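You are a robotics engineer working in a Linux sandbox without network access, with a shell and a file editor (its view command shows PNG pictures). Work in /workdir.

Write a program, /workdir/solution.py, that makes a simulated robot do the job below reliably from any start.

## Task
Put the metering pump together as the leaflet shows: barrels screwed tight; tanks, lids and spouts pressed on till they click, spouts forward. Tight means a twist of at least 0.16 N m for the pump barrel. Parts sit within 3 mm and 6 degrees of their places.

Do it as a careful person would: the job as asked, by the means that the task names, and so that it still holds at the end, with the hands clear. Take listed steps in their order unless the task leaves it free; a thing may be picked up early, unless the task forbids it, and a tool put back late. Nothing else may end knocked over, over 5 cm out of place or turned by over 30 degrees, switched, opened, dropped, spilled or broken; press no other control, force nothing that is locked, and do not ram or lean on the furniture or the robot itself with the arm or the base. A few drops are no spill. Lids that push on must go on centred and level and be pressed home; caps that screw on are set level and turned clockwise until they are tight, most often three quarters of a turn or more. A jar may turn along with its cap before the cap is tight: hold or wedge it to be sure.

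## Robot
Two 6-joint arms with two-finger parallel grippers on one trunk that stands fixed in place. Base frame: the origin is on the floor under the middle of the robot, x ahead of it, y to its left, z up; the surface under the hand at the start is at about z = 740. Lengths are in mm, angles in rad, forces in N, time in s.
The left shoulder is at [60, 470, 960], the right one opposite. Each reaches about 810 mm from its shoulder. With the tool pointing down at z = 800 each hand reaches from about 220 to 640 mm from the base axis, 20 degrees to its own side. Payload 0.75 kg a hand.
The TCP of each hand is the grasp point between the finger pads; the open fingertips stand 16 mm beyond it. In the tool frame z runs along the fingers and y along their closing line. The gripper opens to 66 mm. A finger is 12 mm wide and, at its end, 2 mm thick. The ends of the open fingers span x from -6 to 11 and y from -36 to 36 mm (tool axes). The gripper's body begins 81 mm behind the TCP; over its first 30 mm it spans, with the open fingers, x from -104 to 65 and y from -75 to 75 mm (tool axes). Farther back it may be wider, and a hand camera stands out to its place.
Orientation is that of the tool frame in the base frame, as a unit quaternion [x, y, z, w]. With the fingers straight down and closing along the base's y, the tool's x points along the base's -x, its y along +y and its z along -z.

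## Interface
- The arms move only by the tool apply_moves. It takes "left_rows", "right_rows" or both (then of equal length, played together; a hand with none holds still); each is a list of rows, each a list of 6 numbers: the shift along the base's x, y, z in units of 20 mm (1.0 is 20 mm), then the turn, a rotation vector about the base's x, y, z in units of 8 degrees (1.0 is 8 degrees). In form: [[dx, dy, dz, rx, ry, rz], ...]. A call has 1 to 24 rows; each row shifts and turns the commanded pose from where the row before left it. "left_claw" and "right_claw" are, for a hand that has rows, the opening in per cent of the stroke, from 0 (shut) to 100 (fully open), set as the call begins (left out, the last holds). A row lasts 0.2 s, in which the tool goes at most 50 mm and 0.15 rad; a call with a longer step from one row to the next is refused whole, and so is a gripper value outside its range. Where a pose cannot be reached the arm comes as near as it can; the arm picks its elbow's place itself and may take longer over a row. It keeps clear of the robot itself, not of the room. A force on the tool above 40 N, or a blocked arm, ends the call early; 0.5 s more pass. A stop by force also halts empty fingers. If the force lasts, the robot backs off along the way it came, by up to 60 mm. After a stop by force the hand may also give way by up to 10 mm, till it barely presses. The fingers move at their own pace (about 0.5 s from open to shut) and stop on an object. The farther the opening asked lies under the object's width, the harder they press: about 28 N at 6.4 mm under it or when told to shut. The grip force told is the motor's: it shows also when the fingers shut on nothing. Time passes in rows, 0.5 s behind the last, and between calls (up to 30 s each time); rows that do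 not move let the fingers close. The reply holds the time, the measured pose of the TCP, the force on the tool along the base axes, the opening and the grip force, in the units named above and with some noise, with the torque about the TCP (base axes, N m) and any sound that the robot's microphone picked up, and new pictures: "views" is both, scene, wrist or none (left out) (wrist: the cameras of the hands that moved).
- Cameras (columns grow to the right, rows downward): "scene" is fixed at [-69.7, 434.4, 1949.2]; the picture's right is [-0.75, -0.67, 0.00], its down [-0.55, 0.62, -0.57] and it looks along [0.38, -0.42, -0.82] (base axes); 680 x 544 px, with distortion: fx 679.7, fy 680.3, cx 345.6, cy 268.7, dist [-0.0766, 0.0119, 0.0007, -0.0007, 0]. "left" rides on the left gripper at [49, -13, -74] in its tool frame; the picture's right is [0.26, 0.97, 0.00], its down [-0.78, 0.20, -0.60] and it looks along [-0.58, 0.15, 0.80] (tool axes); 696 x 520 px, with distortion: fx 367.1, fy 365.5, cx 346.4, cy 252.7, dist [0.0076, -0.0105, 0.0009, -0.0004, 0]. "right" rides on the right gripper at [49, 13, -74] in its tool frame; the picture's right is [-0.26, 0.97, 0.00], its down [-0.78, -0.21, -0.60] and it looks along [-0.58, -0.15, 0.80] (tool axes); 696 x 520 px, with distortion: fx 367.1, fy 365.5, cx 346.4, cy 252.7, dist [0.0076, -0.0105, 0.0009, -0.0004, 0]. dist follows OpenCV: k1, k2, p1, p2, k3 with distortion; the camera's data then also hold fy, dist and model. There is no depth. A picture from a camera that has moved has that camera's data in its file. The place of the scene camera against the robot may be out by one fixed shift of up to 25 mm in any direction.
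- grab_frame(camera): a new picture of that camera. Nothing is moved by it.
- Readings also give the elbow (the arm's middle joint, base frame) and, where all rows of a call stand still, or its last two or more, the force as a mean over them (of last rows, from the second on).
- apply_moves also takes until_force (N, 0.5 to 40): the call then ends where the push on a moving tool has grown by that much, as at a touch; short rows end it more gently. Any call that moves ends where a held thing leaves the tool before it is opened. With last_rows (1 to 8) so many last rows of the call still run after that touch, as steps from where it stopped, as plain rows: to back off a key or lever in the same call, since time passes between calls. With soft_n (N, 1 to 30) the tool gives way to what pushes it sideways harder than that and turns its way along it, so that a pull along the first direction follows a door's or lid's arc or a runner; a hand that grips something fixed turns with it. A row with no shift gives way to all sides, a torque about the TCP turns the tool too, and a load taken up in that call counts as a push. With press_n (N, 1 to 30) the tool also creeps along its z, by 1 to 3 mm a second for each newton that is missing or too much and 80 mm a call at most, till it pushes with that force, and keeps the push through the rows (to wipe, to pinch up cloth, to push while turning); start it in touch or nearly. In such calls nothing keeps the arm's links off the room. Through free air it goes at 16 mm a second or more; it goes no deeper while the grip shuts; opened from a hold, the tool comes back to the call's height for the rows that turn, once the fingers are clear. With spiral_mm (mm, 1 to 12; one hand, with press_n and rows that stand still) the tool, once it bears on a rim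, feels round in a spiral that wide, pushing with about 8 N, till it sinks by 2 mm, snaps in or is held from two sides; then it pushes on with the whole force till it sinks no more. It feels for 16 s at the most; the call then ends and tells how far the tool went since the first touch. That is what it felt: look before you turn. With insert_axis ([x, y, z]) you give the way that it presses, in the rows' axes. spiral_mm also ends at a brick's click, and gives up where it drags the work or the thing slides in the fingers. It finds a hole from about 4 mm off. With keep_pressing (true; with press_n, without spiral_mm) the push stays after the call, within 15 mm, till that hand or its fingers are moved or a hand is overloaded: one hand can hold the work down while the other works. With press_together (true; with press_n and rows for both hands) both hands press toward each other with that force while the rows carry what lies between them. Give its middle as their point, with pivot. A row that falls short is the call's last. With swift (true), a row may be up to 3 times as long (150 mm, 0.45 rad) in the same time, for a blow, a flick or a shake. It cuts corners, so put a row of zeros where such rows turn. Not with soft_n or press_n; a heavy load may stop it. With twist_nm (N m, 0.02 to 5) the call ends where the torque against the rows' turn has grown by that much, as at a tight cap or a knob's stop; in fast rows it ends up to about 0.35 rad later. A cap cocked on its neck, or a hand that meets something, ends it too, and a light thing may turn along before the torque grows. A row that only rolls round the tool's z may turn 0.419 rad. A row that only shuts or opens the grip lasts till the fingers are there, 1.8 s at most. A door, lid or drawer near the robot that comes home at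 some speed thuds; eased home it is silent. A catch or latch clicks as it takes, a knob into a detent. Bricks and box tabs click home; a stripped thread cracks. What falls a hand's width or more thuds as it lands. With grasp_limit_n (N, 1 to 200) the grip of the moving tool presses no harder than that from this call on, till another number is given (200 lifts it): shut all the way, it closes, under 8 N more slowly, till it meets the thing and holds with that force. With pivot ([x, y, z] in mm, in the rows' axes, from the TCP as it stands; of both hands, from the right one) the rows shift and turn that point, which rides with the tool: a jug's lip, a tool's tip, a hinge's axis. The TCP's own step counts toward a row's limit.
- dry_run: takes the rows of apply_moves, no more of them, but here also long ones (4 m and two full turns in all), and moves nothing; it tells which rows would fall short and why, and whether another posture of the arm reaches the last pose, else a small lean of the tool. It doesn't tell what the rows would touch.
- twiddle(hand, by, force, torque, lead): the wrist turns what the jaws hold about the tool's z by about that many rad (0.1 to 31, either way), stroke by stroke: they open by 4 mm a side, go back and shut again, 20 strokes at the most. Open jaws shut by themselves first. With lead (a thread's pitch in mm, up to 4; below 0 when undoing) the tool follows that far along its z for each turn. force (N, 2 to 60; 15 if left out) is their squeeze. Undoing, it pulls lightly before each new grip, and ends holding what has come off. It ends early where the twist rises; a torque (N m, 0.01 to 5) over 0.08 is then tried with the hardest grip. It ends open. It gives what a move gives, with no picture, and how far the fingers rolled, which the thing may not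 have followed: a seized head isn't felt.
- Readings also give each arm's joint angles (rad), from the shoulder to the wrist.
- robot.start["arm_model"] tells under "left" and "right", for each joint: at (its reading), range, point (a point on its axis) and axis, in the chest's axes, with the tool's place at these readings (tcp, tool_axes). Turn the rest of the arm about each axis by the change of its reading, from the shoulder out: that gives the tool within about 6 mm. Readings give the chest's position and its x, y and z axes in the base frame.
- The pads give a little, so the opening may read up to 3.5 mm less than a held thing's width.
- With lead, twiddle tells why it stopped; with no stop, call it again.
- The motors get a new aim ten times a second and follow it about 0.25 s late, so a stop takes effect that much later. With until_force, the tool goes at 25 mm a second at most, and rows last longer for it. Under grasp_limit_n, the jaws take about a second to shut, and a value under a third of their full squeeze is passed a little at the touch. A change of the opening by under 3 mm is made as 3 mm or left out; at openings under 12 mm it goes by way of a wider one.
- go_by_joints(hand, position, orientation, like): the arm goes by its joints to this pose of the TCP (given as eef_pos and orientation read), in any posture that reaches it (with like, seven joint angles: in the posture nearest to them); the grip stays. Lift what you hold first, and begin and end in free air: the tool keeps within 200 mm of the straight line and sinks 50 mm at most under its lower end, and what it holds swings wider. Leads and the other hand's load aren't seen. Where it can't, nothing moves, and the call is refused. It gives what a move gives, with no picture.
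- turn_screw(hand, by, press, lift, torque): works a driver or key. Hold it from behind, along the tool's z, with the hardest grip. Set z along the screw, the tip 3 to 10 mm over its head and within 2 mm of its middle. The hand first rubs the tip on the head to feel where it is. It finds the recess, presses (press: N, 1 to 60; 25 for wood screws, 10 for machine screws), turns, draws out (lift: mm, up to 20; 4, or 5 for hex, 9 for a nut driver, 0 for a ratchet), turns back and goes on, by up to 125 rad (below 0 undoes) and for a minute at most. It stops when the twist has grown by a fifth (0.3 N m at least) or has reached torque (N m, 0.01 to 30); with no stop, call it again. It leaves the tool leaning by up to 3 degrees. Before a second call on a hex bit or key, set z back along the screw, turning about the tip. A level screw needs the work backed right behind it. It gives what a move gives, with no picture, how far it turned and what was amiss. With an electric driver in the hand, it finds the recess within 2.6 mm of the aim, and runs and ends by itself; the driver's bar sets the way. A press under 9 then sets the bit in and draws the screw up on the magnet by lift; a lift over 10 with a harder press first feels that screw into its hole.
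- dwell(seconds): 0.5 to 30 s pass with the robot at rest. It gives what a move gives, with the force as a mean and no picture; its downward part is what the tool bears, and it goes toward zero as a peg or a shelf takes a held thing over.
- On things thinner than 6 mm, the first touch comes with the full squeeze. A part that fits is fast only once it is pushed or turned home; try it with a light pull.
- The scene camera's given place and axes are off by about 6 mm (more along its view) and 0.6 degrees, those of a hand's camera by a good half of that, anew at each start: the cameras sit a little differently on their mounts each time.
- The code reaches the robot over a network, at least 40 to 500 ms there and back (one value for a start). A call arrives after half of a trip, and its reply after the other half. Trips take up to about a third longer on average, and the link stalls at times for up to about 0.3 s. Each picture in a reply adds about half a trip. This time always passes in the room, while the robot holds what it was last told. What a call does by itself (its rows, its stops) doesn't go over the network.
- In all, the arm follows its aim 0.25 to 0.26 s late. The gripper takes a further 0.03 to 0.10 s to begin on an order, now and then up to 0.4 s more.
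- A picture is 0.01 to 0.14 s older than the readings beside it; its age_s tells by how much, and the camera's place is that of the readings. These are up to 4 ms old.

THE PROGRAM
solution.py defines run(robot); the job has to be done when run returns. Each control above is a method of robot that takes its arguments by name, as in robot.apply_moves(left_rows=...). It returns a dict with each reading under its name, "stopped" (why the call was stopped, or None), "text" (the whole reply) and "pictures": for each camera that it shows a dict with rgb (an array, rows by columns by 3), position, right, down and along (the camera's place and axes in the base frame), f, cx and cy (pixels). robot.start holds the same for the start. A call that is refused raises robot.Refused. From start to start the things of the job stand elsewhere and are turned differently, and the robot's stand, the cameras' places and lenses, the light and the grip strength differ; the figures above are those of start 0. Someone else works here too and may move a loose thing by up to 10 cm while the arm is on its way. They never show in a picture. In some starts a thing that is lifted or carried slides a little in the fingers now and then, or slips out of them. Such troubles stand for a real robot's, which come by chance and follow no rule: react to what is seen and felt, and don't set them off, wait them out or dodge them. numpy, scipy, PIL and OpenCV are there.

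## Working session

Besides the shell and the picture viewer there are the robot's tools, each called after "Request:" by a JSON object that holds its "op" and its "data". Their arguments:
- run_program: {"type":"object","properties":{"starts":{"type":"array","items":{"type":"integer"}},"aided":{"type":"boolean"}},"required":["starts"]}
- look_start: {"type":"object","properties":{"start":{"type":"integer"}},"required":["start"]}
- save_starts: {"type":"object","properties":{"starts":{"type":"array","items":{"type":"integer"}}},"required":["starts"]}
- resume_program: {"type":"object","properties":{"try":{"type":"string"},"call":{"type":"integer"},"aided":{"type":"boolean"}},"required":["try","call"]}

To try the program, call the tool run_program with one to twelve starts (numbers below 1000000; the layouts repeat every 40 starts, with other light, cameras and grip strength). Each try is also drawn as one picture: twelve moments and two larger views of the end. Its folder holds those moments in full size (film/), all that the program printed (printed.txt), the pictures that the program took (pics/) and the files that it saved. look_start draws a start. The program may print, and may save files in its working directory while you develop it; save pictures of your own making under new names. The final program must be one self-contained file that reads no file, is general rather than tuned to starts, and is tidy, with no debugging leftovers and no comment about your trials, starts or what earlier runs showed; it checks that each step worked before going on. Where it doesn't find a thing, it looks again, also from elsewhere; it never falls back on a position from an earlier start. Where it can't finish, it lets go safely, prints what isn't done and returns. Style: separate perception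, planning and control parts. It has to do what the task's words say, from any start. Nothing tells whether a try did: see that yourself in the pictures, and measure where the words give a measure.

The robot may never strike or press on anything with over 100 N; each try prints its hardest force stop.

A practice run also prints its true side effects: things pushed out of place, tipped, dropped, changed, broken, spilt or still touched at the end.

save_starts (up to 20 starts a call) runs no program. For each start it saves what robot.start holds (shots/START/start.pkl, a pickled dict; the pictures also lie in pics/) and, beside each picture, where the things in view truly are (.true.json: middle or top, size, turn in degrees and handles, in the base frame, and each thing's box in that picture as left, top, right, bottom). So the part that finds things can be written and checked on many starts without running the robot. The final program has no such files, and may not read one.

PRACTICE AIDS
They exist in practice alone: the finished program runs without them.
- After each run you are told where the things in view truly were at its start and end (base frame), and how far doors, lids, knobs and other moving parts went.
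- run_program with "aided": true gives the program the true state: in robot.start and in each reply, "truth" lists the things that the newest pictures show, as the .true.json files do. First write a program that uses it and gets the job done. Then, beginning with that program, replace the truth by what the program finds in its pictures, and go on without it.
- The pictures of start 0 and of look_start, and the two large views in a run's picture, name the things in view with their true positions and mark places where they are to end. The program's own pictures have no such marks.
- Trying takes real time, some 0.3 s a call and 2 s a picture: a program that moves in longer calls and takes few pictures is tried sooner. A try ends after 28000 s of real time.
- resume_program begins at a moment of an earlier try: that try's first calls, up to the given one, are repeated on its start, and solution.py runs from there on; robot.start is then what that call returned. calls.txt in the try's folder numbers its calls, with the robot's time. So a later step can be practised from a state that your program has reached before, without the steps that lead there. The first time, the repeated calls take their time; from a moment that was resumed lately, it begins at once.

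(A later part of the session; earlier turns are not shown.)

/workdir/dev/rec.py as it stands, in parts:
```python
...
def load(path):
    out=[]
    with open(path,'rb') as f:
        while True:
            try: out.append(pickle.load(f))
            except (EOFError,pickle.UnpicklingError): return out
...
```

Request:
{"op": "run_program", "data": {"starts": [15,20,2,17,0,13,8,10], "aided": true}}

```text
start 15: the program ran to its end; ended at 2019 s after 1115 calls; force stops 0; side effects: none; picture: runs/027_start15/film.png
truly, at the start (base frame, mm): strainer middle [526.0, -303.0, 767.0], turned 102.0 degrees; piston middle [370.0, -250.0, 795.0], turned 90.0 degrees; strainer middle [626.0, -367.0, 767.0], turned 64.0 degrees; piston middle [370.0, -310.0, 795.0], turned 90.0 degrees; yoke middle [430.0, 336.0, 770.0], turned 104.0 degrees; resin tank middle [628.0, 132.0, 797.0], turned -3.0 degrees; tank lid middle [566.0, 313.0, 759.0], turned 36.0 degrees; pump barrel middle [472.0, 142.0, 779.0], turned -92.0 degrees; spout middle [366.0, 358.0, 785.0], turned 173.0 degrees; hardener tank middle [579.0, -431.0, 797.0], turned -157.0 degrees; tank lid middle [508.0, -210.0, 759.0], turned 25.0 degrees; pump barrel middle [493.0, -444.0, 779.0], turned -150.0 degrees; spout middle [563.0, 193.0, 785.0], turned 155.0 degrees; pump base middle [435.0, -50.0, 770.0], turned -90.0 degrees; green carrying board middle [470.0, -50.0, 751.0], turned -90.0 degrees
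truly, at the end (base frame, mm): piston middle [417.0, -5.0, 836.0], turned 165.0 degrees; piston middle [417.0, -95.0, 836.0], turned 104.0 degrees; yoke middle [418.0, -49.0, 885.0], turned -90.0 degrees; resin tank middle [487.0, -5.0, 828.0], turned -18.0 degrees; tank lid middle [487.0, -5.0, 878.0], turned -33.0 degrees; pump barrel middle [417.0, -5.0, 809.0], turned -76.0 degrees; spout middle [346.0, -71.0, 815.0], turned -90.0 degrees; hardener tank middle [487.0, -95.0, 828.0], turned -111.0 degrees; tank lid middle [487.0, -95.0, 878.0], turned 10.0 degrees; pump barrel middle [417.0, -95.0, 809.0], turned -85.0 degrees; spout middle [388.0, -27.0, 815.0], turned 96.0 degrees; teal t-shirt middle [707.0, 618.0, 786.0], its own corners (two of the hem, then the upper outer ends) [[712.0, 646.0, 786.0], [614.0, 608.0, 741.0], [690.0, 644.0, 741.0], [780.0, 499.0, 741.0]], the middle of its top edge [695.0, 589.0, 747.0], 12% lying open
Setback: the strainer is no longer where it was.
Setback: the left arm was stopped (stopped in row 7 (left hand): the held thing left the tool; the commanded pose is now the measured one).
Setback: the spout slipped out of the fingers.
Setback: the spout has slid in the fingers.
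Setback: the spout has slid in the fingers.
Setback: the spout has slid in the fingers.
Setback: the spout has slid in the fingers.
Setback: the spout has slid in the fingers.
Setback: the spout has slid in the fingers.
The metering pump is assembled.

start 20: the program ran to its end; ended at 1641 s after 877 calls; force stops 0; side effects: none; picture: runs/027_start20/film.png
truly, at the start (base frame, mm): strainer middle [600.0, -399.0, 767.0], turned -77.0 degrees; piston middle [420.0, -250.0, 795.0], turned 90.0 degrees; strainer middle [527.0, -419.0, 767.0], turned -85.0 degrees; piston middle [420.0, -310.0, 795.0], turned 90.0 degrees; yoke middle [513.0, 235.0, 770.0], turned 102.0 degrees; resin tank middle [624.0, 131.0, 797.0], turned -137.0 degrees; tank lid middle [670.0, 272.0, 759.0], turned -7.0 degrees; pump barrel middle [484.0, -194.0, 779.0], turned 0.0 degrees; spout middle [405.0, 325.0, 785.0], turned -155.0 degrees; hardener tank middle [620.0, -213.0, 797.0], turned -175.0 degrees; tank lid middle [539.0, -259.0, 759.0], turned 80.0 degrees; pump barrel middle [478.0, -413.0, 779.0], turned -115.0 degrees; spout middle [563.0, 346.0, 785.0], turned 135.0 degrees; pump base middle [485.0, -50.0, 770.0], turned -90.0 degrees; green carrying board middle [520.0, -50.0, 751.0], turned -90.0 degrees
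truly, at the end (base frame, mm): piston middle [467.0, -5.0, 836.0], turned 89.0 degrees; piston middle [467.0, -95.0, 836.0], turned 74.0 degrees; yoke middle [468.0, -50.0, 885.0], turned -90.0 degrees; resin tank middle [537.0, -5.0, 828.0], turned -169.0 degrees; tank lid middle [537.0, -5.0, 878.0], turned -67.0 degrees; pump barrel middle [467.0, -5.0, 809.0], turned 75.0 degrees; spout middle [396.0, -70.0, 815.0], turned -92.0 degrees; hardener tank middle [538.0, -95.0, 828.0], turned -160.0 degrees; tank lid middle [538.0, -95.0, 878.0], turned 80.0 degrees; pump barrel middle [468.0, -95.0, 809.0], turned -62.0 degrees; spout middle [396.0, -30.0, 815.0], turned -90.0 degrees
Setback: the blue piston did not go home.
Setback: the yoke is no longer where it was.
The metering pump is assembled.

start 2: the program ran to its end; ended at 1756 s after 832 calls; force stops 0; side effects: none; picture: runs/027_start2/film.png
truly, at the start (base frame, mm): strainer middle [409.0, -164.0, 767.0], turned -113.0 degrees; piston middle [370.0, -150.0, 795.0], turned 90.0 degrees; strainer middle [614.0, -289.0, 767.0], turned 89.0 degrees; piston middle [370.0, -210.0, 795.0], turned 90.0 degrees; yoke middle [470.0, 380.0, 770.0], turned -90.0 degrees; resin tank middle [623.0, 222.0, 797.0], turned -147.0 degrees; tank lid middle [541.0, 389.0, 759.0], turned -13.0 degrees; pump barrel middle [398.0, 249.0, 779.0], turned 36.0 degrees; spout middle [364.0, 420.0, 785.0], turned -90.0 degrees; hardener tank middle [535.0, -118.0, 797.0], turned -46.0 degrees; tank lid middle [458.0, -339.0, 759.0], turned -51.0 degrees; pump barrel middle [509.0, -203.0, 779.0], turned -23.0 degrees; spout middle [385.0, 349.0, 785.0], turned 37.0 degrees; pump base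 middle [435.0, 50.0, 770.0], turned -90.0 degrees; green carrying board middle [470.0, 50.0, 751.0], turned -90.0 degrees
truly, at the end (base frame, mm): piston middle [417.0, 95.0, 836.0], turned 1.0 degrees; piston middle [417.0, 5.0, 836.0], turned 90.0 degrees; yoke middle [417.0, 50.0, 885.0], turned -90.0 degrees; resin tank middle [487.0, 95.0, 828.0], turned -163.0 degrees; tank lid middle [487.0, 95.0, 878.0], turned -20.0 degrees; pump barrel middle [417.0, 95.0, 809.0], turned 36.0 degrees; spout middle [346.0, 71.0, 815.0], turned -89.0 degrees; hardener tank middle [487.0, 5.0, 828.0], turned -61.0 degrees; tank lid middle [487.0, 5.0, 878.0], turned -112.0 degrees; pump barrel middle [417.0, 5.0, 809.0], turned 30.0 degrees; spout middle [346.0, 33.0, 815.0], turned -98.0 degrees
The metering pump is assembled.

start 17: the program ran to its end; ended at 957 s after 427 calls; force stops 3, the hardest at 40 N; side effects: none; picture: runs/027_start17/film.png
truly, at the start (base frame, mm): strainer middle [563.0, -354.0, 767.0], turned -1.0 degrees; piston middle [320.0, -350.0, 795.0], turned 90.0 degrees; strainer middle [453.0, -290.0, 767.0], turned 176.0 degrees; piston middle [320.0, -410.0, 795.0], turned 90.0 degrees; yoke middle [539.0, 145.0, 770.0], turned -177.0 degrees; resin tank middle [551.0, 59.0, 797.0], turned -5.0 degrees; tank lid middle [500.0, 222.0, 759.0], turned 30.0 degrees; pump barrel middle [324.0, 32.0, 779.0], turned 34.0 degrees; spout middle [423.0, 131.0, 785.0], turned 5.0 degrees; hardener tank middle [487.0, -500.0, 797.0], turned 158.0 degrees; tank lid middle [401.0, -433.0, 759.0], turned 61.0 degrees; pump barrel middle [487.0, -436.0, 779.0], turned -123.0 degrees; spout middle [360.0, 149.0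, 785.0], turned 155.0 degrees; pump base middle [385.0, -150.0, 770.0], turned -90.0 degrees; green carrying board middle [420.0, -150.0, 751.0], turned -90.0 degrees; pump leaflet middle [727.0, -72.0, 873.0], turned -95.0 degrees
truly, at the end (base frame, mm): strainer middle [563.0, -354.0, 767.0], turned -1.0 degrees; piston middle [320.0, -350.0, 795.0], turned 90.0 degrees; strainer middle [453.0, -290.0, 767.0], turned 176.0 degrees; piston middle [320.0, -410.0, 795.0], turned 90.0 degrees; yoke middle [539.0, 145.0, 770.0], turned -177.0 degrees; resin tank middle [551.0, 59.0, 797.0], turned -5.0 degrees; tank lid middle [500.0, 222.0, 759.0], turned 30.0 degrees; pump barrel middle [326.0, -131.0, 809.0], turned 66.0 degrees; spout middle [423.0, 131.0, 785.0], turned 5.0 degrees; hardener tank middle [487.0, -500.0, 797.0], turned 158.0 degrees; tank lid middle [401.0, -433.0, 759.0], turned 61.0 degrees; pump barrel middle [487.0, -436.0, 779.0], turned -123.0 degrees; spout middle [360.0, 149.0, 785.0], turned 155.0 degrees; teal t-shirt middle [657.0, 518.0, 786.0], its own corners (two of the hem, then the upper outer ends) [[662.0, 546.0, 786.0], [564.0, 508.0, 741.0], [640.0, 544.0, 741.0], [730.0, 399.0, 741.0]], the middle of its top edge [645.0, 489.0, 747.0], 12% lying open
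left the tool; the commanded pose is now the measured one).
Setback: the blue barrel slipped out of the fingers.
Setback: the right arm was stopped (stopped in row 5 (right hand): the arm was blocked; the commanded pose is now the measured one).
Setback: the blue barrel slipped out of the fingers.
Setback: the right arm was stopped (stopped in row 5 (right hand): the arm was blocked; the commanded pose is now the measured one).
Setback: the blue barrel slipped out of the fingers.
Setback: the right arm was stopped (stopped in row 5 (right hand): the held thing left the tool; the commanded pose is now the measured one).
Setback: the blue barrel slipped out of the fingers.
Setback: the right arm was stopped (stopped in row 4 (right hand): the force on the tool passed its limit at 40 N (the readings are from after the stop); the commanded pose is now the measured one).
Setback: the blue barrel slipped out of the fingers.
Setback: the right arm was stopped (stopped in row 3 (right hand): the force on the tool passed its limit at 40 N (the readings are from after the stop); the commanded pose is now the measured one).
Setback: the right arm was stopped (stopped in row 3 (right hand): the held thing left the tool; the commanded pose is now the measured one).
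Setback: the blue barrel slipped out of the fingers.
Setback: the right arm was stopped (stopped in row 3 (right hand): the force on the tool passed its limit at 40 N (the readings are from after the stop); the commanded pose is now the measured one).
Setback: the right arm was stopped (stopped in row 3 (right hand): the held thing left the tool; the commanded pose is now the measured one).
Setback: the blue barrel slipped out of the fingers.
Setback: the right arm was stopped (stopped in row 3 (right hand): the held thing left the tool; the commanded pose is now the measured one).
Setback: the blue barrel slipped out of the fingers.
Setback: the right arm was stopped (stopped in row 5 (right hand): the arm was blocked; the commanded pose is now the measured one).
Setback: the blue barrel slipped out of the fingers.
Setback: the right arm was stopped (stopped in row 5 (right hand): the held thing left the tool; the commanded pose is now the measured one).
Setback: the blue barrel slipped out of the fingers.
Giving up: the blue barrel slipped out of the fingers.
Not mounted: blue barrel, red barrel, strainer, strainer, resin tank, hardener tank, blue lid, red lid, blue piston, red piston, yoke, spout, spout.

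start 0: the program ran to its end; ended at 1522 s after 861 calls; force stops 0; side effects: none; picture: runs/027_start0/film.png
truly, at the start (base frame, mm): strainer middle [618.0, -241.0, 767.0], turned 28.0 degrees; piston middle [370.0, -300.0, 795.0], turned 90.0 degrees; strainer middle [398.0, -365.0, 767.0], turned -117.0 degrees; piston middle [370.0, -360.0, 795.0], turned 90.0 degrees; yoke middle [627.0, 259.0, 770.0], turned -89.0 degrees; resin tank middle [359.0, 94.0, 797.0], turned -57.0 degrees; tank lid middle [477.0, 271.0, 759.0], turned -86.0 degrees; pump barrel middle [549.0, 74.0, 779.0], turned 82.0 degrees; spout middle [576.0, 142.0, 785.0], turned 19.0 degrees; hardener tank middle [587.0, -306.0, 797.0], turned -26.0 degrees; tank lid middle [507.0, -469.0, 759.0], turned 149.0 degrees; pump barrel middle [473.0, -349.0, 779.0], turned -134.0 degrees; spout middle [425.0, 187.0, 785.0], turned 144.0 degrees; pump base middle [435.0, -100.0, 770.0], turned -90.0 degrees; green carrying board middle [470.0, -100.0, 751.0], turned -90.0 degrees
truly, at the end (base frame, mm): piston middle [417.0, -55.0, 836.0], turned 90.0 degrees; piston middle [417.0, -145.0, 836.0], turned 120.0 degrees; yoke middle [418.0, -100.0, 885.0], turned -90.0 degrees; resin tank middle [488.0, -55.0, 827.0], turned -72.0 degrees; tank lid middle [488.0, -55.0, 878.0], turned -11.0 degrees; pump barrel middle [417.0, -55.0, 809.0], turned 97.0 degrees; spout middle [346.0, -80.0, 815.0], turned -89.0 degrees; hardener tank middle [487.0, -145.0, 828.0], turned 3.0 degrees; tank lid middle [487.0, -145.0, 878.0], turned 179.0 degrees; pump barrel middle [417.0, -145.0, 809.0], turned -88.0 degrees; spout middle [346.0, -120.0, 815.0], turned -90.0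 degrees; teal t-shirt middle [707.0, 568.0, 786.0], its own corners (two of the hem, then the upper outer ends) [[712.0, 596.0, 786.0], [614.0, 558.0, 741.0], [690.0, 594.0, 741.0], [780.0, 449.0, 741.0]], the middle of its top edge [695.0, 539.0, 747.0], 12% lying open
The metering pump is assembled.

start 13: the program ran to its end; ended at 1905 s after 939 calls; force stops 1, the hardest at 40 N; side effects: none; picture: runs/027_start13/film.png
truly, at the start (base frame, mm): strainer middle [401.0, -189.0, 767.0], turned -15.0 degrees; piston middle [370.0, -200.0, 795.0], turned 90.0 degrees; strainer middle [526.0, -208.0, 767.0], turned 12.0 degrees; piston middle [370.0, -260.0, 795.0], turned 90.0 degrees; yoke middle [470.0, 330.0, 770.0], turned -90.0 degrees; resin tank middle [626.0, 197.0, 797.0], turned -123.0 degrees; tank lid middle [577.0, 345.0, 759.0], turned 157.0 degrees; pump barrel middle [490.0, 195.0, 779.0], turned 117.0 degrees; spout middle [378.0, 324.0, 785.0], turned 116.0 degrees; hardener tank middle [632.0, -357.0, 797.0], turned 91.0 degrees; tank lid middle [579.0, -130.0, 759.0], turned -110.0 degrees; pump barrel middle [688.0, -195.0, 755.0], turned -92.0 degrees; spout middle [369.0, 209.0, 785.0], turned 22.0 degrees; pump base middle [435.0, 0.0, 770.0], turned -90.0 degrees; green carrying board middle [470.0, 0.0, 751.0], turned -90.0 degrees
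truly, at the end (base frame, mm): piston middle [417.0, 45.0, 836.0], turned 179.0 degrees; piston middle [417.0, -45.0, 836.0], turned 120.0 degrees; yoke middle [417.0, 0.0, 885.0], turned -90.0 degrees; resin tank middle [487.0, 45.0, 828.0], turned -138.0 degrees; tank lid middle [487.0, 45.0, 878.0], turned 126.0 degrees; pump barrel middle [417.0, 45.0, 809.0], turned 119.0 degrees; spout middle [346.0, -21.0, 815.0], turned -91.0 degrees; hardener tank middle [487.0, -45.0, 828.0], turned 121.0 degrees; tank lid middle [487.0, -45.0, 878.0], turned -96.0 degrees; pump barrel middle [417.0, -45.0, 809.0], turned -52.0 degrees; spout middle [346.0, 20.0, 815.0], turned -90.0 degrees
Setback: a place is out of the right arm's reach.
Setback: the right arm was stopped (stopped in row 6 (right hand): the force on the tool passed its limit at 40 N (the readings are from after the stop); the commanded pose is now the measured one).
Setback: the strainer cannot be brought to its place.
The metering pump is assembled.

start 8: the program ran to its end; ended at 2010 s after 1238 calls; force stops 0; side effects: pump spout1 is still touched; picture: runs/027_start8/film.png
truly, at the start (base frame, mm): strainer middle [586.0, -241.0, 767.0], turned -167.0 degrees; piston middle [520.0, -250.0, 795.0], turned 90.0 degrees; strainer middle [657.0, -402.0, 767.0], turned -49.0 degrees; piston middle [520.0, -310.0, 795.0], turned 90.0 degrees; yoke middle [734.0, 344.0, 770.0], turned 167.0 degrees; resin tank middle [543.0, 153.0, 797.0], turned -144.0 degrees; tank lid middle [604.0, 247.0, 759.0], turned -127.0 degrees; pump barrel middle [725.0, 147.0, 779.0], turned 52.0 degrees; spout middle [768.0, 217.0, 785.0], turned 100.0 degrees; hardener tank middle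 [609.0, -309.0, 797.0], turned 36.0 degrees; tank lid middle [581.0, -386.0, 759.0], turned 171.0 degrees; pump barrel middle [772.0, -303.0, 779.0], turned -44.0 degrees; spout middle [594.0, 328.0, 785.0], turned -120.0 degrees
truly, at the end (base frame, mm): piston middle [567.0, -5.0, 836.0], turned 59.0 degrees; piston middle [567.0, -95.0, 836.0], turned 76.0 degrees; yoke middle [567.0, -50.0, 885.0], turned 90.0 degrees; resin tank middle [637.0, -5.0, 828.0], turned 155.0 degrees; tank lid middle [637.0, -5.0, 878.0], turned 143.0 degrees; pump barrel middle [567.0, -5.0, 809.0], turned 82.0 degrees; spout middle [768.0, 217.0, 785.0], turned 100.0 degrees; hardener tank middle [637.0, -95.0, 828.0], turned 21.0 degrees; tank lid middle [637.0, -95.0, 878.0], turned 95.0 degrees; pump barrel middle [567.0, -95.0, 809.0], turned 57.0 degrees; spout middle [497.0, -71.0, 827.0], turned -90.0 degrees; pump base middle [585.0, -50.0, 770.0], turned -90.0 degrees; green carrying board middle [620.0, -50.0, 751.0], turned -90.0 degrees; pump leaflet middle [961.0, -19.0, 873.0], turned -85.0 degrees
Setback: a place is out of the left arm's reach.
Setback: a place is out of the left arm's reach.
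Setback: the resin tank is no longer where it was.
Setback: a place is out of the left arm's reach.
Setback: a place is out of the left arm's reach.
Setback: a place is out of the left arm's reach.
Setback: a place is out of the left arm's reach.
Setback: a place is out of the left arm's reach.
Setback: a place is out of the left arm's reach.
Setback: a place is out of the left arm's reach.
Setback: a place is out of the left arm's reach.
Setback: a place is out of the left arm's reach.
Setback: a place is out of the left arm's reach.
Setback: a place is out of the left arm's reach.
Setback: a place is out of the left arm's reach.
Setback: a place is out of the left arm's reach.
Setback: a place is out of the left arm's reach.
Setback: a place is out of the left arm's reach.
Setback: a place is out of the left arm's reach.
Setback: a place is out of the left arm's reach.
Setback: a place is out of the left arm's reach.
Setback: a place is out of the left arm's reach.
Setback: a place is out of the left arm's reach.
Setback: a place is out of the left arm's reach.
Setback: a place is out of the left arm's reach.
Setback: a place is out of the left arm's reach.
Giving up: a place is out of the left arm's reach.
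Setback: a place is out of the left arm's reach.
Setback: a place is out of the left arm's reach.
Setback: a place is out of the left arm's reach.
Setback: a place is out of the left arm's reach.
Not mounted: spout, spout.

start 10: the program ran to its end; ended at 1698 s after 938 calls; force stops 0; side effects: none; picture: runs/027_start10/film.png
truly, at the start (base frame, mm): strainer middle [421.0, -465.0, 767.0], turned -1.0 degrees; piston middle [370.0, -300.0, 795.0], turned 90.0 degrees; strainer middle [497.0, -380.0, 767.0], turned -77.0 degrees; piston middle [370.0, -360.0, 795.0], turned 90.0 degrees; yoke middle [477.0, 200.0, 770.0], turned 101.0 degrees; resin tank middle [632.0, 92.0, 797.0], turned 140.0 degrees; tank lid middle [591.0, 240.0, 759.0], turned -9.0 degrees; pump barrel middle [354.0, 77.0, 779.0], turned -168.0 degrees; spout middle [381.0, 269.0, 785.0], turned -63.0 degrees; hardener tank middle [718.0, -420.0, 762.0], turned 93.0 degrees; tank lid middle [490.0, -264.0, 759.0], turned 62.0 degrees; pump barrel middle [680.0, -267.0, 755.0], turned -85.0 degrees; spout middle [386.0, 135.0, 785.0], turned -74.0 degrees; pump base middle [435.0, -100.0, 770.0], turned -90.0 degrees; green carrying board middle [470.0, -100.0, 751.0], turned -90.0 degrees
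truly, at the end (base frame, mm): piston middle [416.0, -56.0, 836.0], turned 104.0 degrees; piston middle [417.0, -145.0, 836.0], turned 122.0 degrees; yoke middle [417.0, -100.0, 885.0], turned 90.0 degrees; resin tank middle [486.0, -55.0, 827.0], turned 140.0 degrees; tank lid middle [486.0, -55.0, 878.0], turned 22.0 degrees; pump barrel middle [416.0, -56.0, 809.0], turned -152.0 degrees; spout middle [345.0, -80.0, 815.0], turned -90.0 degrees; hardener tank middle [487.0, -145.0, 828.0], turned 148.0 degrees; tank lid middle [487.0, -145.0, 878.0], turned 62.0 degrees; pump barrel middle [417.0, -146.0, 809.0], turned -13.0 degrees; spout middle [346.0, -122.0, 815.0], turned -89.0 degrees; teal t-shirt middle [707.0, 568.0, 786.0], its own corners (two of the hem, then the upper outer ends) [[712.0, 596.0, 786.0], [614.0, 558.0, 741.0], [690.0, 594.0, 741.0], [780.0, 449.0, 741.0]], the middle of its top edge [695.0, 539.0, 747.0], 12% lying open
The metering pump is assembled.
```

```bash
cd /workdir/runs; cut -c1-220 027_start17/log.txt | grep -v "settle\|lower\|sighting" | head -120
```

```text
[4]   overview 0.51 [ 390. -132.  750.] 0.0
[4]   overview 0.65 [ 390. -132.  750.] 0.0
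[55]   leaflet 0.63 [245.84  86.37  -4.31]
[55]   found resin tank 0.72
[55]   found hardener tank 0.77
[55]   found blue lid 0.72
[55]   found red lid 0.76
[55]   found blue barrel 0.86
[55]   found red barrel 0.87
[55]   found rack 0.7
[55]   found blue piston 0.52
[55]   found red piston 0.55
[55]   found yoke 0.79
[55]   found spout 0.53
[55]   found spout 0.51
[55]   found strainer 0.54
[55]   found strainer 0.53
[55]   found peg 0.63
[55]   found peg 0.47
[55] ===== blue barrel 1 0.1 [('right', 0, 32.5, [-61, 181, 0]), ('right', 0, 32.5, [-18, 45, 30])]
      t=140 real=313 cpu=71
[57]    refit blue barrel 0.86 0.89 92 True [ 0.12 -0.02  0.44  0.35 -0.13  0.  ]
[57]    refit spout 0.61 0.76 68 True [ 0.49 -0.12 -0.09  0.15  0.29 -0.52]
[57]    refit spout 0.59 0.78 73 True [ 0.65 -0.04 -0.06  0.03  0.01 -0.12]
[60]    refit blue barrel 0.61 0.63 136 True [ 1.47  1.17  0.34  1.52 -1.19  0.03]
[63]    reached [ 0.57 -0.05 -0.53 -0.04 -0.   -0.07]
[65]    shut 32.0 32.5 32.6 [ 0.99  1.12 -0.47  0.3   0.22 -0.19]
[66]    standing 0.56 65 [-0.25 -0.14  0.26 -0.77  0.87  0.01]
[68]       TRUTH pump barrel [-60, 183, 52] foot 23.0 tilt 1 yaw 34
[68]    held 0.56 65 [-0.03  0.14 -0.04  0.13  0.07  0.  ] | moved 0.56 65 [-0.03  0.2  -0.07  0.17  0.09  0.  ]
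[68]   -->  1 [-18.  45.  30.] 0.0
[68]    aside [-36.87  35.92  34.5 ]
[70]       TRUTH pump barrel [-55, 82, 96] foot 66.0 tilt 1 yaw 49
[70]    held 0.59 69 [ 0.01 -0.04  0.04 -0.   -0.07 -0.  ] | moved 0.59 69 [ 0.01 -0.04  0.05  0.   -0.08 -0.  ]
[70]    base 0.94 340 [ 0.23 -0.25 -0.02 -0.06 -0.02  0.05]
[73]       TRUTH pump barrel [-17, 46, 79] foot 49.0 tilt 1 yaw 49
[73]    held 0.54 48 [ 0.59  0.72 -0.22  0.66 -0.67 -0.01] | moved 0.54 48 [ 0.66  0.84 -0.35  0.64 -0.69 -0.  ]
[73]    base 0.89 207 [-0.14  0.04 -0.05  0.02  0.02 -0.03]
[85]     turn 30 torque 0.02 [-0.13 -0.09  5.45] [ -1.5  -1.2 -11.7] 32.0 
[86]     turn 60 torque 0.04 [-0.13  0.06  5.16] [ 4.7  4.1 -4.5] 32.0 
[87]     turn 90 torque 0.06 [-0.4   0.25  5.12] [ 4.2  6.2 -4.6] 32.0 
[88]     turn 115 torque 0.04 [-0.65  0.28  5.03] [10.2 13.1 -1.6] 32.0 
[92]     regrip [-0.65  0.64 -0.3  -0.07 -0.   -0.44]
[95]     turn 145 torque 0.04 [-0.63  0.54  4.11] [-8.7 -9.4  1.1] 31.3 
[96]     turn 175 torque 0.08 [-0.3   0.92  3.94] [-7.7 -8.8 -0.1] 31.3 
[97]     turn 205 torque 0.04 [-0.33  1.05  3.82] [-5.2 -6.8 -0.5] 31.3 
[98]     turn 235 torque 0.04 [0.37 1.03 3.72] [-6.2 -6.8 -0.4] 31.3 
[99]     turn 265 torque 0.04 [0.6  0.7  3.54] [-4.6 -4.3 -0.5] 31.3 
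[100]     turn 295 torque 0.02 [0.65 0.48 3.45] [ 8.6 10.   0.4] 31.3 
[101]     turn 325 torque 0.03 [0.47 0.14 3.42] [ 8.7 11.1 -0.2] 31.3 
[102]     turn 345 torque 0.04 [ 0.45 -0.22  3.34] [ 9.4 11.3 -0.3] 31.3 
[106]     regrip [-0.09 -1.21  0.91  0.01 -0.28 -0.08]
[109]     turn 375 torque 0.02 [-0.73  0.43  3.82] [-10.9 -11.3   1.1] 32.0 
[110]     turn 405 torque 0.06 [-0.43  0.61  3.79] [-6.6 -8.8 -0.2] 32.0 
[111]     turn 435 torque 0.11 [-0.17  0.84  3.7 ] [-5.1 -3.6  1.2] 32.0 
[112]     turn 465 torque 0.03 [0.27 0.8  3.51] [-6.9 -7.6 -0.5] 32.0 
[113]     turn 495 torque 0.08 [0.31 0.49 3.48] [-8.1 -9.5  0.1] 32.0 
[114]     turn 525 torque 0.11 [0.82 0.23 3.18] [4.  5.4 0.1] 32.0 
[115]     turn 555 torque 0.07 [ 0.66 -0.17  3.09] [6.3 7.3 0.1] 32.0 
[116]     turn 575 torque 0.03 [ 0.48 -0.42  2.91] [ 9.2 11.1 -0.2] 32.0 
[120]     regrip [ 0.35  0.91  0.93 -0.05  0.33 -0.36]
[123]     turn 605 torque 0.05 [0.59 0.14 3.3 ] [ -8.4 -11.3   1.3] 31.7 
[124]     turn 635 torque 0.07 [ 0.24 -0.31  2.98] [-2.4 -5.1 -0.1] 31.7 
[125]     turn 665 torque 0.09 [-0.11 -0.37  2.83] [-5.8 -7.3  1.1] 31.7 
[126]     turn 695 torque 0.07 [-0.23 -0.32  2.92] [-5.9 -6.5  1.9] 31.7 
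[127]     turn 725 torque 0.11 [-0.52 -0.13  2.34] [-6.  -7.3  2.1] 31.7 
[128]     turn 755 torque 0.12 [-0.55  0.01  2.54] [6.4 9.4 0.1] 31.7 
[129]     turn 785 torque -0.01 [-0.62  0.3   2.35] [ 9.5 11.3  0.7] 31.7 
[130]     turn 805 torque 0.01 [-0.88  0.58  2.28] [10.  12.5  0.1] 31.7 
[134]     regrip [-0.37 -0.29  0.46 -0.29 -0.23  0.32]
[137]     turn 835 torque 0.02 [-0.43  0.55  2.22] [-6.5 -7.3 -0.7] 31.7 
[138]     turn 865 torque 0.02 [-0.27  0.63  2.04] [-6.9 -6.3  0.9] 31.7 
[139]     turn 895 torque 0.03 [0.04 0.56 1.89] [-4.5 -5.8 -0.2] 31.7 
[140]     turn 925 torque 0.05 [0.45 0.57 1.51] [-7.7 -8.9  0.8] 31.7 
[141]     turn 955 torque 0.09 [0.64 0.41 1.48] [-2.8 -1.1  2.6] 31.7 
[142]     turn 985 torque 0.02 [ 0.77 -0.05  1.28] [ 9.8 11.5 -0.4] 31.7 
[143]     turn 1015 torque 0.03 [ 0.69 -0.02  1.24] [ 8.2 11.7  0.7] 31.7 
[144]     turn 1035 torque 0.02 [ 0.57 -0.42  0.91] [ 9.3 11.3  0.2] 31.7 
[148]     regrip [-0.21  0.35  0.29 -0.08  0.11  0.  ]
[151]     turn 1065 torque 0.12 [-0.32  0.22  0.93] [-3.3 -3.3  0.2] 32.0 
[152]     turn 1085 torque 0.27 [-1.38  1.01  0.91] [-6.2 -7.6  0.6] 32.0 
[158]     regrip [ 0.74  0.32  0.95  0.12 -0.14  0.15]
[161]     turn 1105 torque 0.61 [0.75 0.06 0.31] [ 9.8 11.6 -1.5] 31.7 
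[162] TROUBLE the right arm was stopped (out of reach)
      t=388 real=517 cpu=74
[162] TROUBLE the blue barrel slipped out of the fingers
      t=388 real=517 cpu=74
[165]       TRUTH pump barrel [-18, 45, 59] foot 30.0 tilt 0 yaw 50
[172]   found blue barrel 0.88
[172] ===== blue barrel 1 0.1 [('right', 0, 32.5, [-18, 44, 30]), ('right', 0, 32.5, [-17, 44, 29])]
      t=413 real=536 cpu=75
[177]    refit blue barrel 0.56 0.62 84 True [-0.19 -0.11  0.81  0.42 -0.39 -0.01]
[180]    reached [ 1.21 -0.77  0.57  0.24 -0.22  0.24]
[182]    shut 32.0 32.5 32.6 [ 0.22 -0.12  0.26  0.33 -0.04  0.08]
[183]    standing 0.55 35 [-0.29  0.16 -0.02  0.26  0.65  0.01]
[185]       TRUTH pump barrel [-21, 43, 59] foot 30.0 tilt 0 yaw 51; pump base [-2, -2, 20] foot 0.0 tilt 0 yaw -89
[185]    held 0.52 52 [-0.14 -0.81 -2.87 -0.94  0.04  0.04] | moved 0.51 52 [-0.16 -0.83 -2.82 -0.93  0.03  0.03]
[185]   -->  1 [-17.93  44.8   29.9 ] 0.1
[185]    aside [17.65 17.71 34.5 ]
[186] TROUBLE the right arm was stopped (stopped in row 4 (right hand): the held thing left the tool; the commanded pose is now the measured one)
      t=438 real=560 cpu=76
[186] TROUBLE the blue barrel slipped out of the fingers
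      t=438 real=560 cpu=76
[195]   found blue barrel 0.8
[195] ===== blue barrel 1 0.1 [('right', 10, 32.5, [-21, 42, 30]), ('right', 10, 32.5, [-17, 44, 29])]
      t=462 real=578 cpu=77
[197]    refit blue barrel 0.75 0.8 80 True [-0.21 -0.3   0.46  0.41 -0.09 -0.01]
[200]    refit blue barrel 0.48 0.51 134 True [-3.32 -1.97  0.89 -0.93  2.44  0.08]
[203]    reached [-0.62  0.86 -0.1   0.22 -0.07 -0.06]
[205]    shut 32.0 32.5 33.2 [ 0.87 -0.36 -0.62  0.07 -0.2   0.1 ]
[206]    standing 0.51 55 [-0.89  0.46  0.57  0.61  0.57 -0.03]
[208]       TRUTH pump barrel [-25, 40, 60] foot 30.0 tilt 0 yaw 52; pump base [-5, -4, 21] foot 0.0 tilt 0 yaw -87
[208]    held 0.52 56 [ 1.28  2.41 -2.68  3.09 -1.63 -0.11] | moved 0.54 58 [ 1.38  2.71 -3.17  2.85 -1.46 -0.1 ]
[208]   -->  1 [-17.93  44.8   29.9 ] 0.2
[208]    aside [43.42 11.8  34.5 ]
[209] TROUBLE the right arm was stopped (stopped in row 5 (right hand): the held thing left the tool; the commanded pose is now the measured one)
      t=487 real=600 cpu=79
[209] TROUBLE the blue barrel slipped out of the fingers
      t=487 real=601 cpu=79
[218]   found blue barrel 0.76
```

View /workdir/runs/027_start17/film.png

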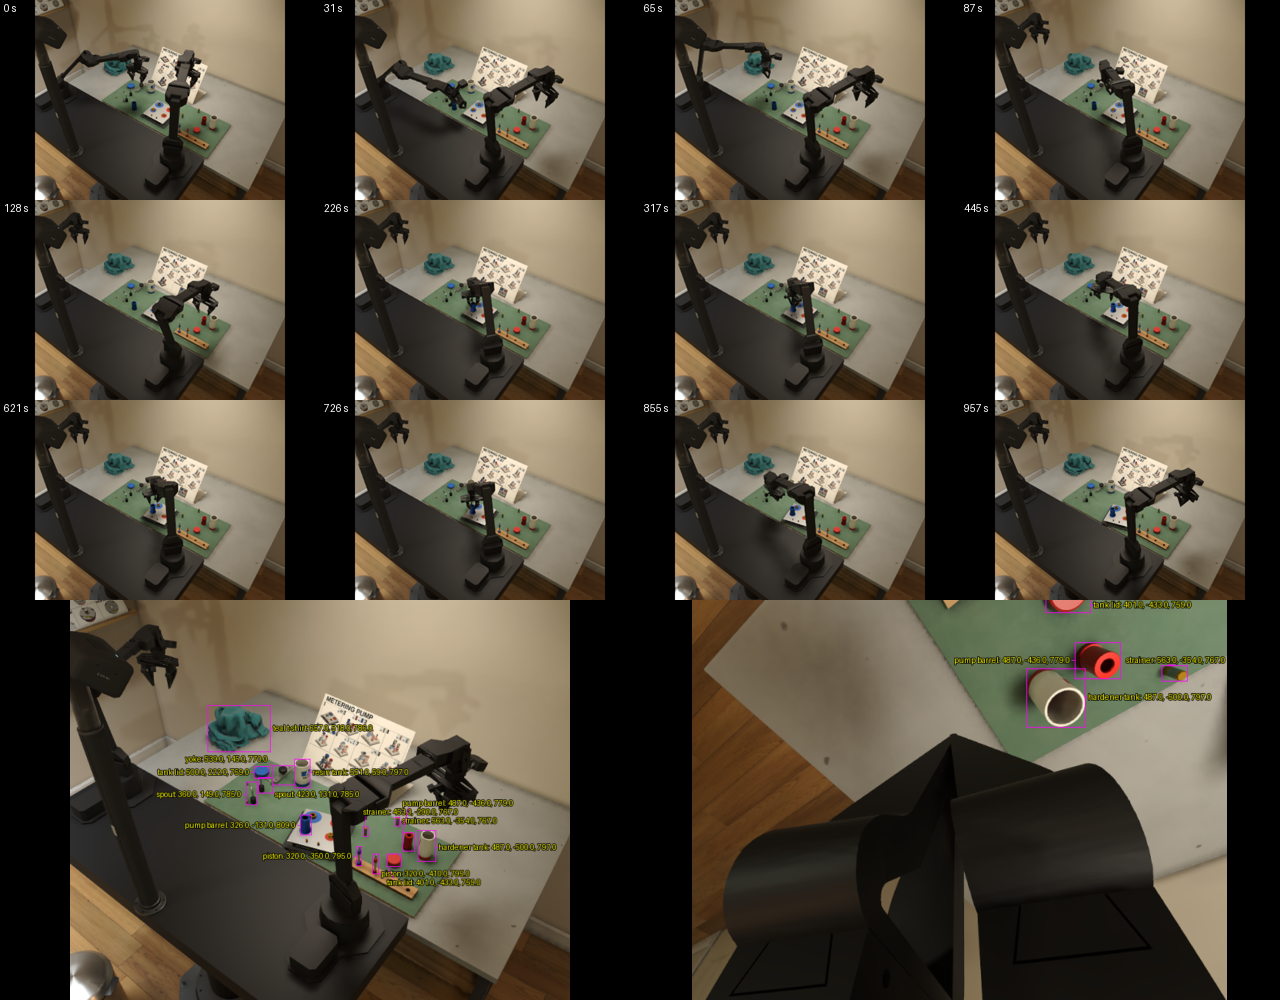

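```bash
cd /workdir/runs; cat ../dev/rec.py; python - <<'E'
import pickle
f=open('027_start17/calls.pkl','rb')
calls=[]
try:
    while True: calls.append(pickle.load(f))
except EOFError: pass
print(len(calls), type(calls[0]))
for c in calls[159:165]:
    print(str(c)[:1800]); print()
E
```

```text
"dev only: records calls and views"
import sys,pickle,time,cv2,numpy as np
sys.path.insert(0,'/workdir/src')
np.set_printoptions(precision=2,suppress=True,linewidth=200)
class Recorder:
    def __init__(s,robot): s.robot=robot; s.Refused=robot.Refused; s.truth=robot.start.get('truth'); s.start=robot.start; s.f=open('calls.pkl','wb'); s.n=0; s.t=0; s.seen={}; s.log=None; s.B=None; s.dump('start',{},robot.start)
    def dump(s,name,kw,r):
        d=dict(r); d['pictures']={c:{**p,'rgb':cv2.imencode('.png',np.ascontiguousarray(p['rgb']))[1]} for c,p in r.get('pictures',{}).items()}
        pickle.dump((name,kw,d),s.f); s.f.flush(); s.n+=1
        s.t=r.get('t',s.t)
        if r.get('truth') and d['pictures']:
            s.truth=r['truth']
            for t in s.truth:
                if t['name']=='pump base' and s.B is None: s.B=np.r_[t['centre'][:2],750]; pickle.dump(s.B,open('B.pkl','wb'))
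            new=[]
            for t in s.truth:
                if not all(k in t for k in ('size','tilt','foot_top_z','yaw')): continue
                key=(t['name'],t['size'][0]); c=np.array(t['centre'],float); old=s.seen.setdefault(key,[])
                if not any(np.abs(c-o).max()<1.5 and abs(t['tilt']-tl)<2 for o,tl in old[-6:]):
                    old.append((c,t['tilt']))
                    if s.B is not None and s.n>40: new.append(f"{t['name']} {(c-s.B).astype(int).tolist()} foot {t['foot_top_z'][0]-750} tilt {t['tilt']} yaw {t['yaw']:.0f}")
            if new and s.log: s.log('      TRUTH','; '.join(new))
    def __getattr__(s,name):
        def call(**kw):
            r=getattr(s.robot,name)(**kw); s.dump(name,kw,r); return r
        return call
def load(path):
    out=[]
    with open(path,'rb') as f:
        while True:
            try: out.append(pickle.load(f))
            except (EOFError,pickle.UnpicklingError): return out
def decode(d):
    return {**d,'pictures':{c:{**p,'rgb':cv2.imdecode(p['rgb'],1)} for c,p in d['pictures'].items()}}
class Replay:
    class Refused(Exception): pass
    class End(BaseException): pass
    def __init__(s,run): s.calls=load(f'/workdir/runs/{run}/calls.pkl'); s.start=decode(s.calls[0][2]); s.n=1; s.truth=s.start.get('truth')
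    def __getattr__(s,name):
        def call(**kw):
            if s.n>=len(s.calls): raise s.End()
            n,k,d=s.calls[s.n]; s.n+=1
            if n!=name or set(k)!=set(kw): print('DIVERGED at',s.n-1,n,list(k),name,list(kw)); raise s.End()
            if d.get('truth'): s.truth=d['truth']
            return decode(d)
        return call
428 <class 'tuple'>
('apply_moves', {'right_rows': [[0.0, 0.0, 0.0, 0.0, 0.0, 0.0], [0.0, 0.0, 0.0, 0.0, 0.0, 0.0]], 'right_claw': 0.0}, {'stopped': None, 'text': "t: 383.0\nleft_eef_pos: [371.5, 569.1, 1093.6]\nleft_orientation: [-0.152, 0.988, 0.0, 0.004]\nleft_wrist_force: [0.2, -0.6, -0.6]\nleft_mean force: [-0.17, -0.12, 0.06]\nleft_wrist_torque: [0.0, 0.02, 0.01]\nleft_gripper_width: 65.9\nleft_finger_force: 0.0\nleft_joint angles: [-0.309, -0.108, 0.0, 1.583, 0.002, 1.662, -0.005]\nleft_elbow: [86.2, 478.1, 1264.9]\nright_eef_pos: [371.0, -105.4, 827.4]\nright_orientation: [-0.177, 0.984, -0.011, 0.0]\nright_wrist_force: [4.8, 4.5, 11.3]\nright_mean force: [4.02, 3.24, 8.47]\nright_wrist_torque: [-0.15, 0.31, -0.04]\nright_gripper_width: 31.7\nright_finger_force: 33.0\nright_joint angles: [0.871, 0.604, 0.0, 1.475, -0.017, 1.075, 0.522]\nright_elbow: [201.0, -301.9, 1172.9]\nright joints allow a turn about the tool's z of: [2.443, -3.491]\nchest position: [-0.0, 0.2, 959.9]\nchest axes: [[1.0, 0.0, 0.0002], [0.0, 1.0, 0.0], [-0.0002, 0.0, 1.0]]", 't': 383.0, 'left_eef_pos': [371.5, 569.1, 1093.6], 'left_orientation': [-0.152, 0.988, 0.0, 0.004], 'left_wrist_force': [0.2, -0.6, -0.6], 'left_mean force': [-0.17, -0.12, 0.06], 'left_wrist_torque': [0.0, 0.02, 0.01], 'left_gripper_width': 65.9, 'left_finger_force': 0.0, 'left_joint angles': [-0.309, -0.108, 0.0, 1.583, 0.002, 1.662, -0.005], 'left_elbow': [86.2, 478.1, 1264.9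], 'right_eef_pos': [371.0, -105.4, 827.4], 'right_orientation': [-0.177, 0.984, -0.011, 0.0], 'right_wrist_force': [4.8, 4.5, 11.3], 'right_mean force': [4.02, 3.24, 8.47], 'right_wrist_torque': [-0.15, 0.31, -0.04], 'right_gripper_width': 31.7, 'right_finger_force': 33.0, 'right_joint angles': [0.871, 0.604, 0.0, 1.475, -0.017, 1.075, 0.522], 'right_elbow': [201.0

('apply_moves', {'right_rows': [[0.0, 0.0, 0.0, 0.0, 0.0, 0.0], [0.0, 0.0, 0.0, 0.0, 0.0, 0.0]], 'right_claw': 0.0}, {'stopped': None, 'text': "t: 384.2\nleft_eef_pos: [371.5, 569.1, 1093.6]\nleft_orientation: [-0.152, 0.988, 0.0, 0.004]\nleft_wrist_force: [-0.8, -0.4, 0.3]\nleft_mean force: [-0.12, -0.44, 0.33]\nleft_wrist_torque: [0.03, 0.03, 0.02]\nleft_gripper_width: 65.9\nleft_finger_force: 0.2\nleft_joint angles: [-0.309, -0.108, 0.0, 1.583, 0.002, 1.662, -0.005]\nleft_elbow: [86.2, 478.1, 1264.9]\nright_eef_pos: [371.0, -105.5, 827.4]\nright_orientation: [-0.177, 0.984, -0.01, 0.001]\nright_wrist_force: [4.7, 5.2, 9.9]\nright_mean force: [5.28, 4.86, 10.0]\nright_wrist_torque: [-0.14, 0.27, -0.05]\nright_gripper_width: 31.7\nright_finger_force: 32.9\nright_joint angles: [0.871, 0.604, 0.0, 1.475, -0.019, 1.075, 0.524]\nright_elbow: [201.0, -301.9, 1172.9]\nright joints allow a turn about the tool's z of: [2.443, -3.491]\nchest position: [-0.0, 0.2, 959.9]\nchest axes: [[1.0, 0.0, 0.0001], [0.0, 1.0, 0.0], [-0.0001, 0.0, 1.0]]", 't': 384.2, 'left_eef_pos': [371.5, 569.1, 1093.6], 'left_orientation': [-0.152, 0.988, 0.0, 0.004], 'left_wrist_force': [-0.8, -0.4, 0.3], 'left_mean force': [-0.12, -0.44, 0.33], 'left_wrist_torque': [0.03, 0.03, 0.02], 'left_gripper_width': 65.9, 'left_finger_force': 0.2, 'left_joint angles': [-0.309, -0.108, 0.0, 1.583, 0.002, 1.662, -0.005], 'left_elbow': [86.2, 478.1, 1264.9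], 'right_eef_pos': [371.0, -105.5, 827.4], 'right_orientation': [-0.177, 0.984, -0.01, 0.001], 'right_wrist_force': [4.7, 5.2, 9.9], 'right_mean force': [5.28, 4.86, 10.0], 'right_wrist_torque': [-0.14, 0.27, -0.05], 'right_gripper_width': 31.7, 'right_finger_force': 32.9, 'right_joint angles': [0.871, 0.604, 0.0, 1.475, -0.019, 1.075, 0.524], 'right_elbow': [201

('apply_moves', {'right_rows': [[-0.03304222195218927, -0.030553990599443637, -0.05186840670123303, -0.011883377335255478, 0.004714933921488228, -0.839206834536127], [0.0019789035971172096, -0.014813789603113036, -0.00031897490425478734, 0.0023187968362465426, -0.013869186444921727, -0.8391705627868139], [0.15327663568768343, 0.1670957239492509, 0.9346920965807854, 0.2259237727055751, -0.18052368656724732, -0.8392488084801127]]}, {'stopped': None, 'text': "t: 385.6\nleft_eef_pos: [371.5, 569.2, 1093.6]\nleft_orientation: [-0.152, 0.988, 0.0, 0.004]\nleft_wrist_force: [0.3, 0.1, -1.2]\nleft_wrist_torque: [-0.03, 0.03, 0.01]\nleft_gripper_width: 65.9\nleft_finger_force: 0.1\nleft_joint angles: [-0.309, -0.108, 0.0, 1.583, 0.002, 1.662, -0.005]\nleft_elbow: [86.2, 478.1, 1264.9]\nright_eef_pos: [371.1, -106.5, 826.9]\nright_orientation: [-0.028, 1.0, -0.011, 0.002]\nright_wrist_force: [9.8, 11.6, -1.5]\nright_wrist_torque: [-0.23, 0.1, 0.61]\nright_gripper_width: 31.7\nright_finger_force: 33.2\nright_joint angles: [0.871, 0.604, 0.0, 1.477, -0.019, 1.075, 0.824]\nright_elbow: [201.0, -301.9, 1172.9]\nright joints allow a turn about the tool's z of: [2.094, -3.84]\nchest position: [0.1, 0.2, 959.9]\nchest axes: [[1.0, 0.0, 0.0], [0.0, 1.0, 0.0], [0.0, 0.0, 1.0]]", 't': 385.6, 'left_eef_pos': [371.5, 569.2, 1093.6], 'left_orientation': [-0.152, 0.988, 0.0, 0.004], 'left_wrist_force': [0.3, 0.1, -1.2], 'left_wrist_torque':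 [-0.03, 0.03, 0.01], 'left_gripper_width': 65.9, 'left_finger_force': 0.1, 'left_joint angles': [-0.309, -0.108, 0.0, 1.583, 0.002, 1.662, -0.005], 'left_elbow': [86.2, 478.1, 1264.9], 'right_eef_pos': [371.1, -106.5, 826.9], 'right_orientation': [-0.028, 1.0, -0.011, 0.002], 'right_wrist_force': [9.8, 11.6, -1.5], 'right_wrist_torque': [-0.23, 0.1, 0.61], 

('apply_moves', {'right_rows': [[0.0, 0.0, 0.0, 0.0, 0.0, 0.0], [0.0, 0.0, 0.0, 0.0, 0.0, 0.0]], 'right_claw': np.float64(70.45454545454545)}, {'stopped': None, 'text': "t: 387.7\nleft_eef_pos: [371.5, 569.1, 1093.6]\nleft_orientation: [-0.152, 0.988, 0.0, 0.004]\nleft_wrist_force: [0.1, 0.0, 0.3]\nleft_mean force: [0.07, 0.0, -0.08]\nleft_wrist_torque: [0.01, 0.01, 0.0]\nleft_gripper_width: 65.9\nleft_finger_force: 0.0\nleft_joint angles: [-0.309, -0.108, 0.0, 1.583, 0.002, 1.662, -0.005]\nleft_elbow: [86.2, 478.1, 1264.9]\nright_eef_pos: [371.4, -106.1, 826.8]\nright_orientation: [-0.025, 1.0, -0.01, 0.004]\nright_wrist_force: [3.9, 5.6, 0.7]\nright_mean force: [3.68, 4.96, 2.4]\nright_wrist_torque: [-0.24, 0.07, 0.01]\nright_gripper_width: 46.4\nright_finger_force: 0.1\nright_joint angles: [0.871, 0.602, 0.0, 1.48, -0.019, 1.068, 0.827]\nright_elbow: [201.0, -303.1, 1173.9]\nright hand out of reach, approached as far as the arm can: row 1 (row 1: the arm can't take that pose from this posture; short by 0.0 mm and 0.052 rad)\nright joints allow a turn about the tool's z of: [2.094, -3.84]\nchest position: [0.1, 0.2, 959.9]\nchest axes: [[1.0, 0.0, 0.0], [0.0, 1.0, 0.0], [0.0, 0.0, 1.0]]", 't': 387.7, 'left_eef_pos': [371.5, 569.1, 1093.6], 'left_orientation': [-0.152, 0.988, 0.0, 0.004], 'left_wrist_force': [0.1, 0.0, 0.3], 'left_mean force': [0.07, 0.0, -0.08], 'left_wrist_torque': [0.01, 0.01, 0.0], 'left_gripper_width':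 65.9, 'left_finger_force': 0.0, 'left_joint angles': [-0.309, -0.108, 0.0, 1.583, 0.002, 1.662, -0.005], 'left_elbow': [86.2, 478.1, 1264.9], 'right_eef_pos': [371.4, -106.1, 826.8], 'right_orientation': [-0.025, 1.0, -0.01, 0.004], 'right_wrist_force': [3.9, 5.6, 0.7], 'right_mean force': [3.68, 4.96, 2.4], 'right_wrist_torque': [-0.24, 0.07, 0.01]

('apply_moves', {'right_rows': [[0.1352993953591522, 0.15996964894001167, 0.5764511982184217, 0.13188362651236904, -0.11148858971313325, -0.000380521772530585], [0.012471896121323312, 0.003507899605810394, 1.3263472173631228, -0.0022334106507054, -0.0030329018700919644, -0.007983605694212682], [-0.04063142671562048, -0.0580219337986307, 1.3350800644833072, -0.002568066508984081, -0.0018808576689935703, -0.00819690713635167], [-0.09417802729732613, -0.12001993143795175, 1.3385865818433018, -0.0029072267877451406, -0.0007092498248180269, -0.008361155510560494], [-0.821756561390987, 0.12400953238851287, 0.17495934880283387, -0.18998029287131823, -0.1310842461127509, -0.1526934875891137], [-0.6577496309797255, 0.24385500557538364, 0.4126575841514722, -0.07371064607309724, -0.20719016676544688, -0.1581707194121283], [-0.6548843504750351, 0.21692622197538752, 0.4154356865896375, -0.0507787008702991, -0.21808461120073194, -0.16120547326499013], [-0.6511584274958182, 0.19063317229822302, 0.4181748206918826, -0.02694387895103032, -0.2273147201604674, -0.1637116171767587], [-0.6466233772329005, 0.16497083308380808, 0.4208564931235571, -0.0023373286969916728, -0.23482468385710326, -0.16568186885670413], [-0.6413256165048935, 0.13993114399122816, 0.42346200149983415, 0.02290683670534712, -0.2405695060436733, -0.16711018760794866], [-0.6353063642388918, 0.11550373165444512, 0.4259724937743101, 0.0486524561911205, -0.24451511486604904, -0.16799178678898796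], [-0.6286016227166584, 0.09167662627775712, 0.42836902750924677, 0.07476223531923278, -0.24663839475099367, -0.1683231424771357], [0.0, 0.0, 0.0, 0.0, 0.0, 0.0]]}, {'stopped': None, 'text': "t: 391.5\nleft_eef_pos: [371.5, 569.1, 1093.6]\nleft_orientation: [-0.152, 0.988, 0.0, 0.004]\nleft_wrist_force: [0.0, 0.5, -0.7]\nleft_wrist

('apply_moves', {'right_rows': [[0.0, 0.0, 0.0, 0.0, 0.0, 0.0], [0.0, 0.0, 0.0, 0.0, 0.0, 0.0]], 'right_claw': 100.0}, {'stopped': None, 'text': "t: 392.9\nleft_eef_pos: [371.5, 569.1, 1093.6]\nleft_orientation: [-0.152, 0.988, 0.0, 0.004]\nleft_wrist_force: [-0.8, -0.5, 0.2]\nleft_mean force: [0.07, 0.13, -0.1]\nleft_wrist_torque: [-0.04, 0.01, 0.0]\nleft_gripper_width: 65.9\nleft_finger_force: 0.1\nleft_joint angles: [-0.309, -0.108, 0.0, 1.583, 0.002, 1.662, -0.005]\nleft_elbow: [86.2, 478.1, 1264.9]\nright_eef_pos: [267.6, -75.8, 982.5]\nright_orientation: [0.067, 0.989, -0.027, 0.131]\nright_wrist_force: [4.4, 11.5, 1.4]\nright_mean force: [4.82, 11.74, 0.9]\nright_wrist_torque: [0.09, 0.07, 0.01]\nright_gripper_width: 65.5\nright_finger_force: 0.0\nright_joint angles: [1.204, 0.288, 0.0, 1.47, -0.274, 1.365, 1.395]\nright_elbow: [111.0, -337.0, 1230.8]\nright joints allow a turn about the tool's z of: [1.571, -4.363]\nchest position: [0.1, 0.2, 959.9]\nchest axes: [[1.0, 0.0, 0.0], [0.0, 1.0, 0.0], [0.0, 0.0, 1.0]]", 't': 392.9, 'left_eef_pos': [371.5, 569.1, 1093.6], 'left_orientation': [-0.152, 0.988, 0.0, 0.004], 'left_wrist_force': [-0.8, -0.5, 0.2], 'left_mean force': [0.07, 0.13, -0.1], 'left_wrist_torque': [-0.04, 0.01, 0.0], 'left_gripper_width': 65.9, 'left_finger_force': 0.1, 'left_joint angles': [-0.309, -0.108, 0.0, 1.583, 0.002, 1.662, -0.005], 'left_elbow': [86.2, 478.1, 1264.9], 'right_eef_pos': [267.6, -75.8, 982.5], 'right_orientation':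 [0.067, 0.989, -0.027, 0.131], 'right_wrist_force': [4.4, 11.5, 1.4], 'right_mean force': [4.82, 11.74, 0.9], 'right_wrist_torque': [0.09, 0.07, 0.01], 'right_gripper_width': 65.5, 'right_finger_force': 0.0, 'right_joint angles': [1.204, 0.288, 0.0, 1.47, -0.274, 1.365, 1.395], 'right_elbow': [111.0, -337.0, 1230.8
```

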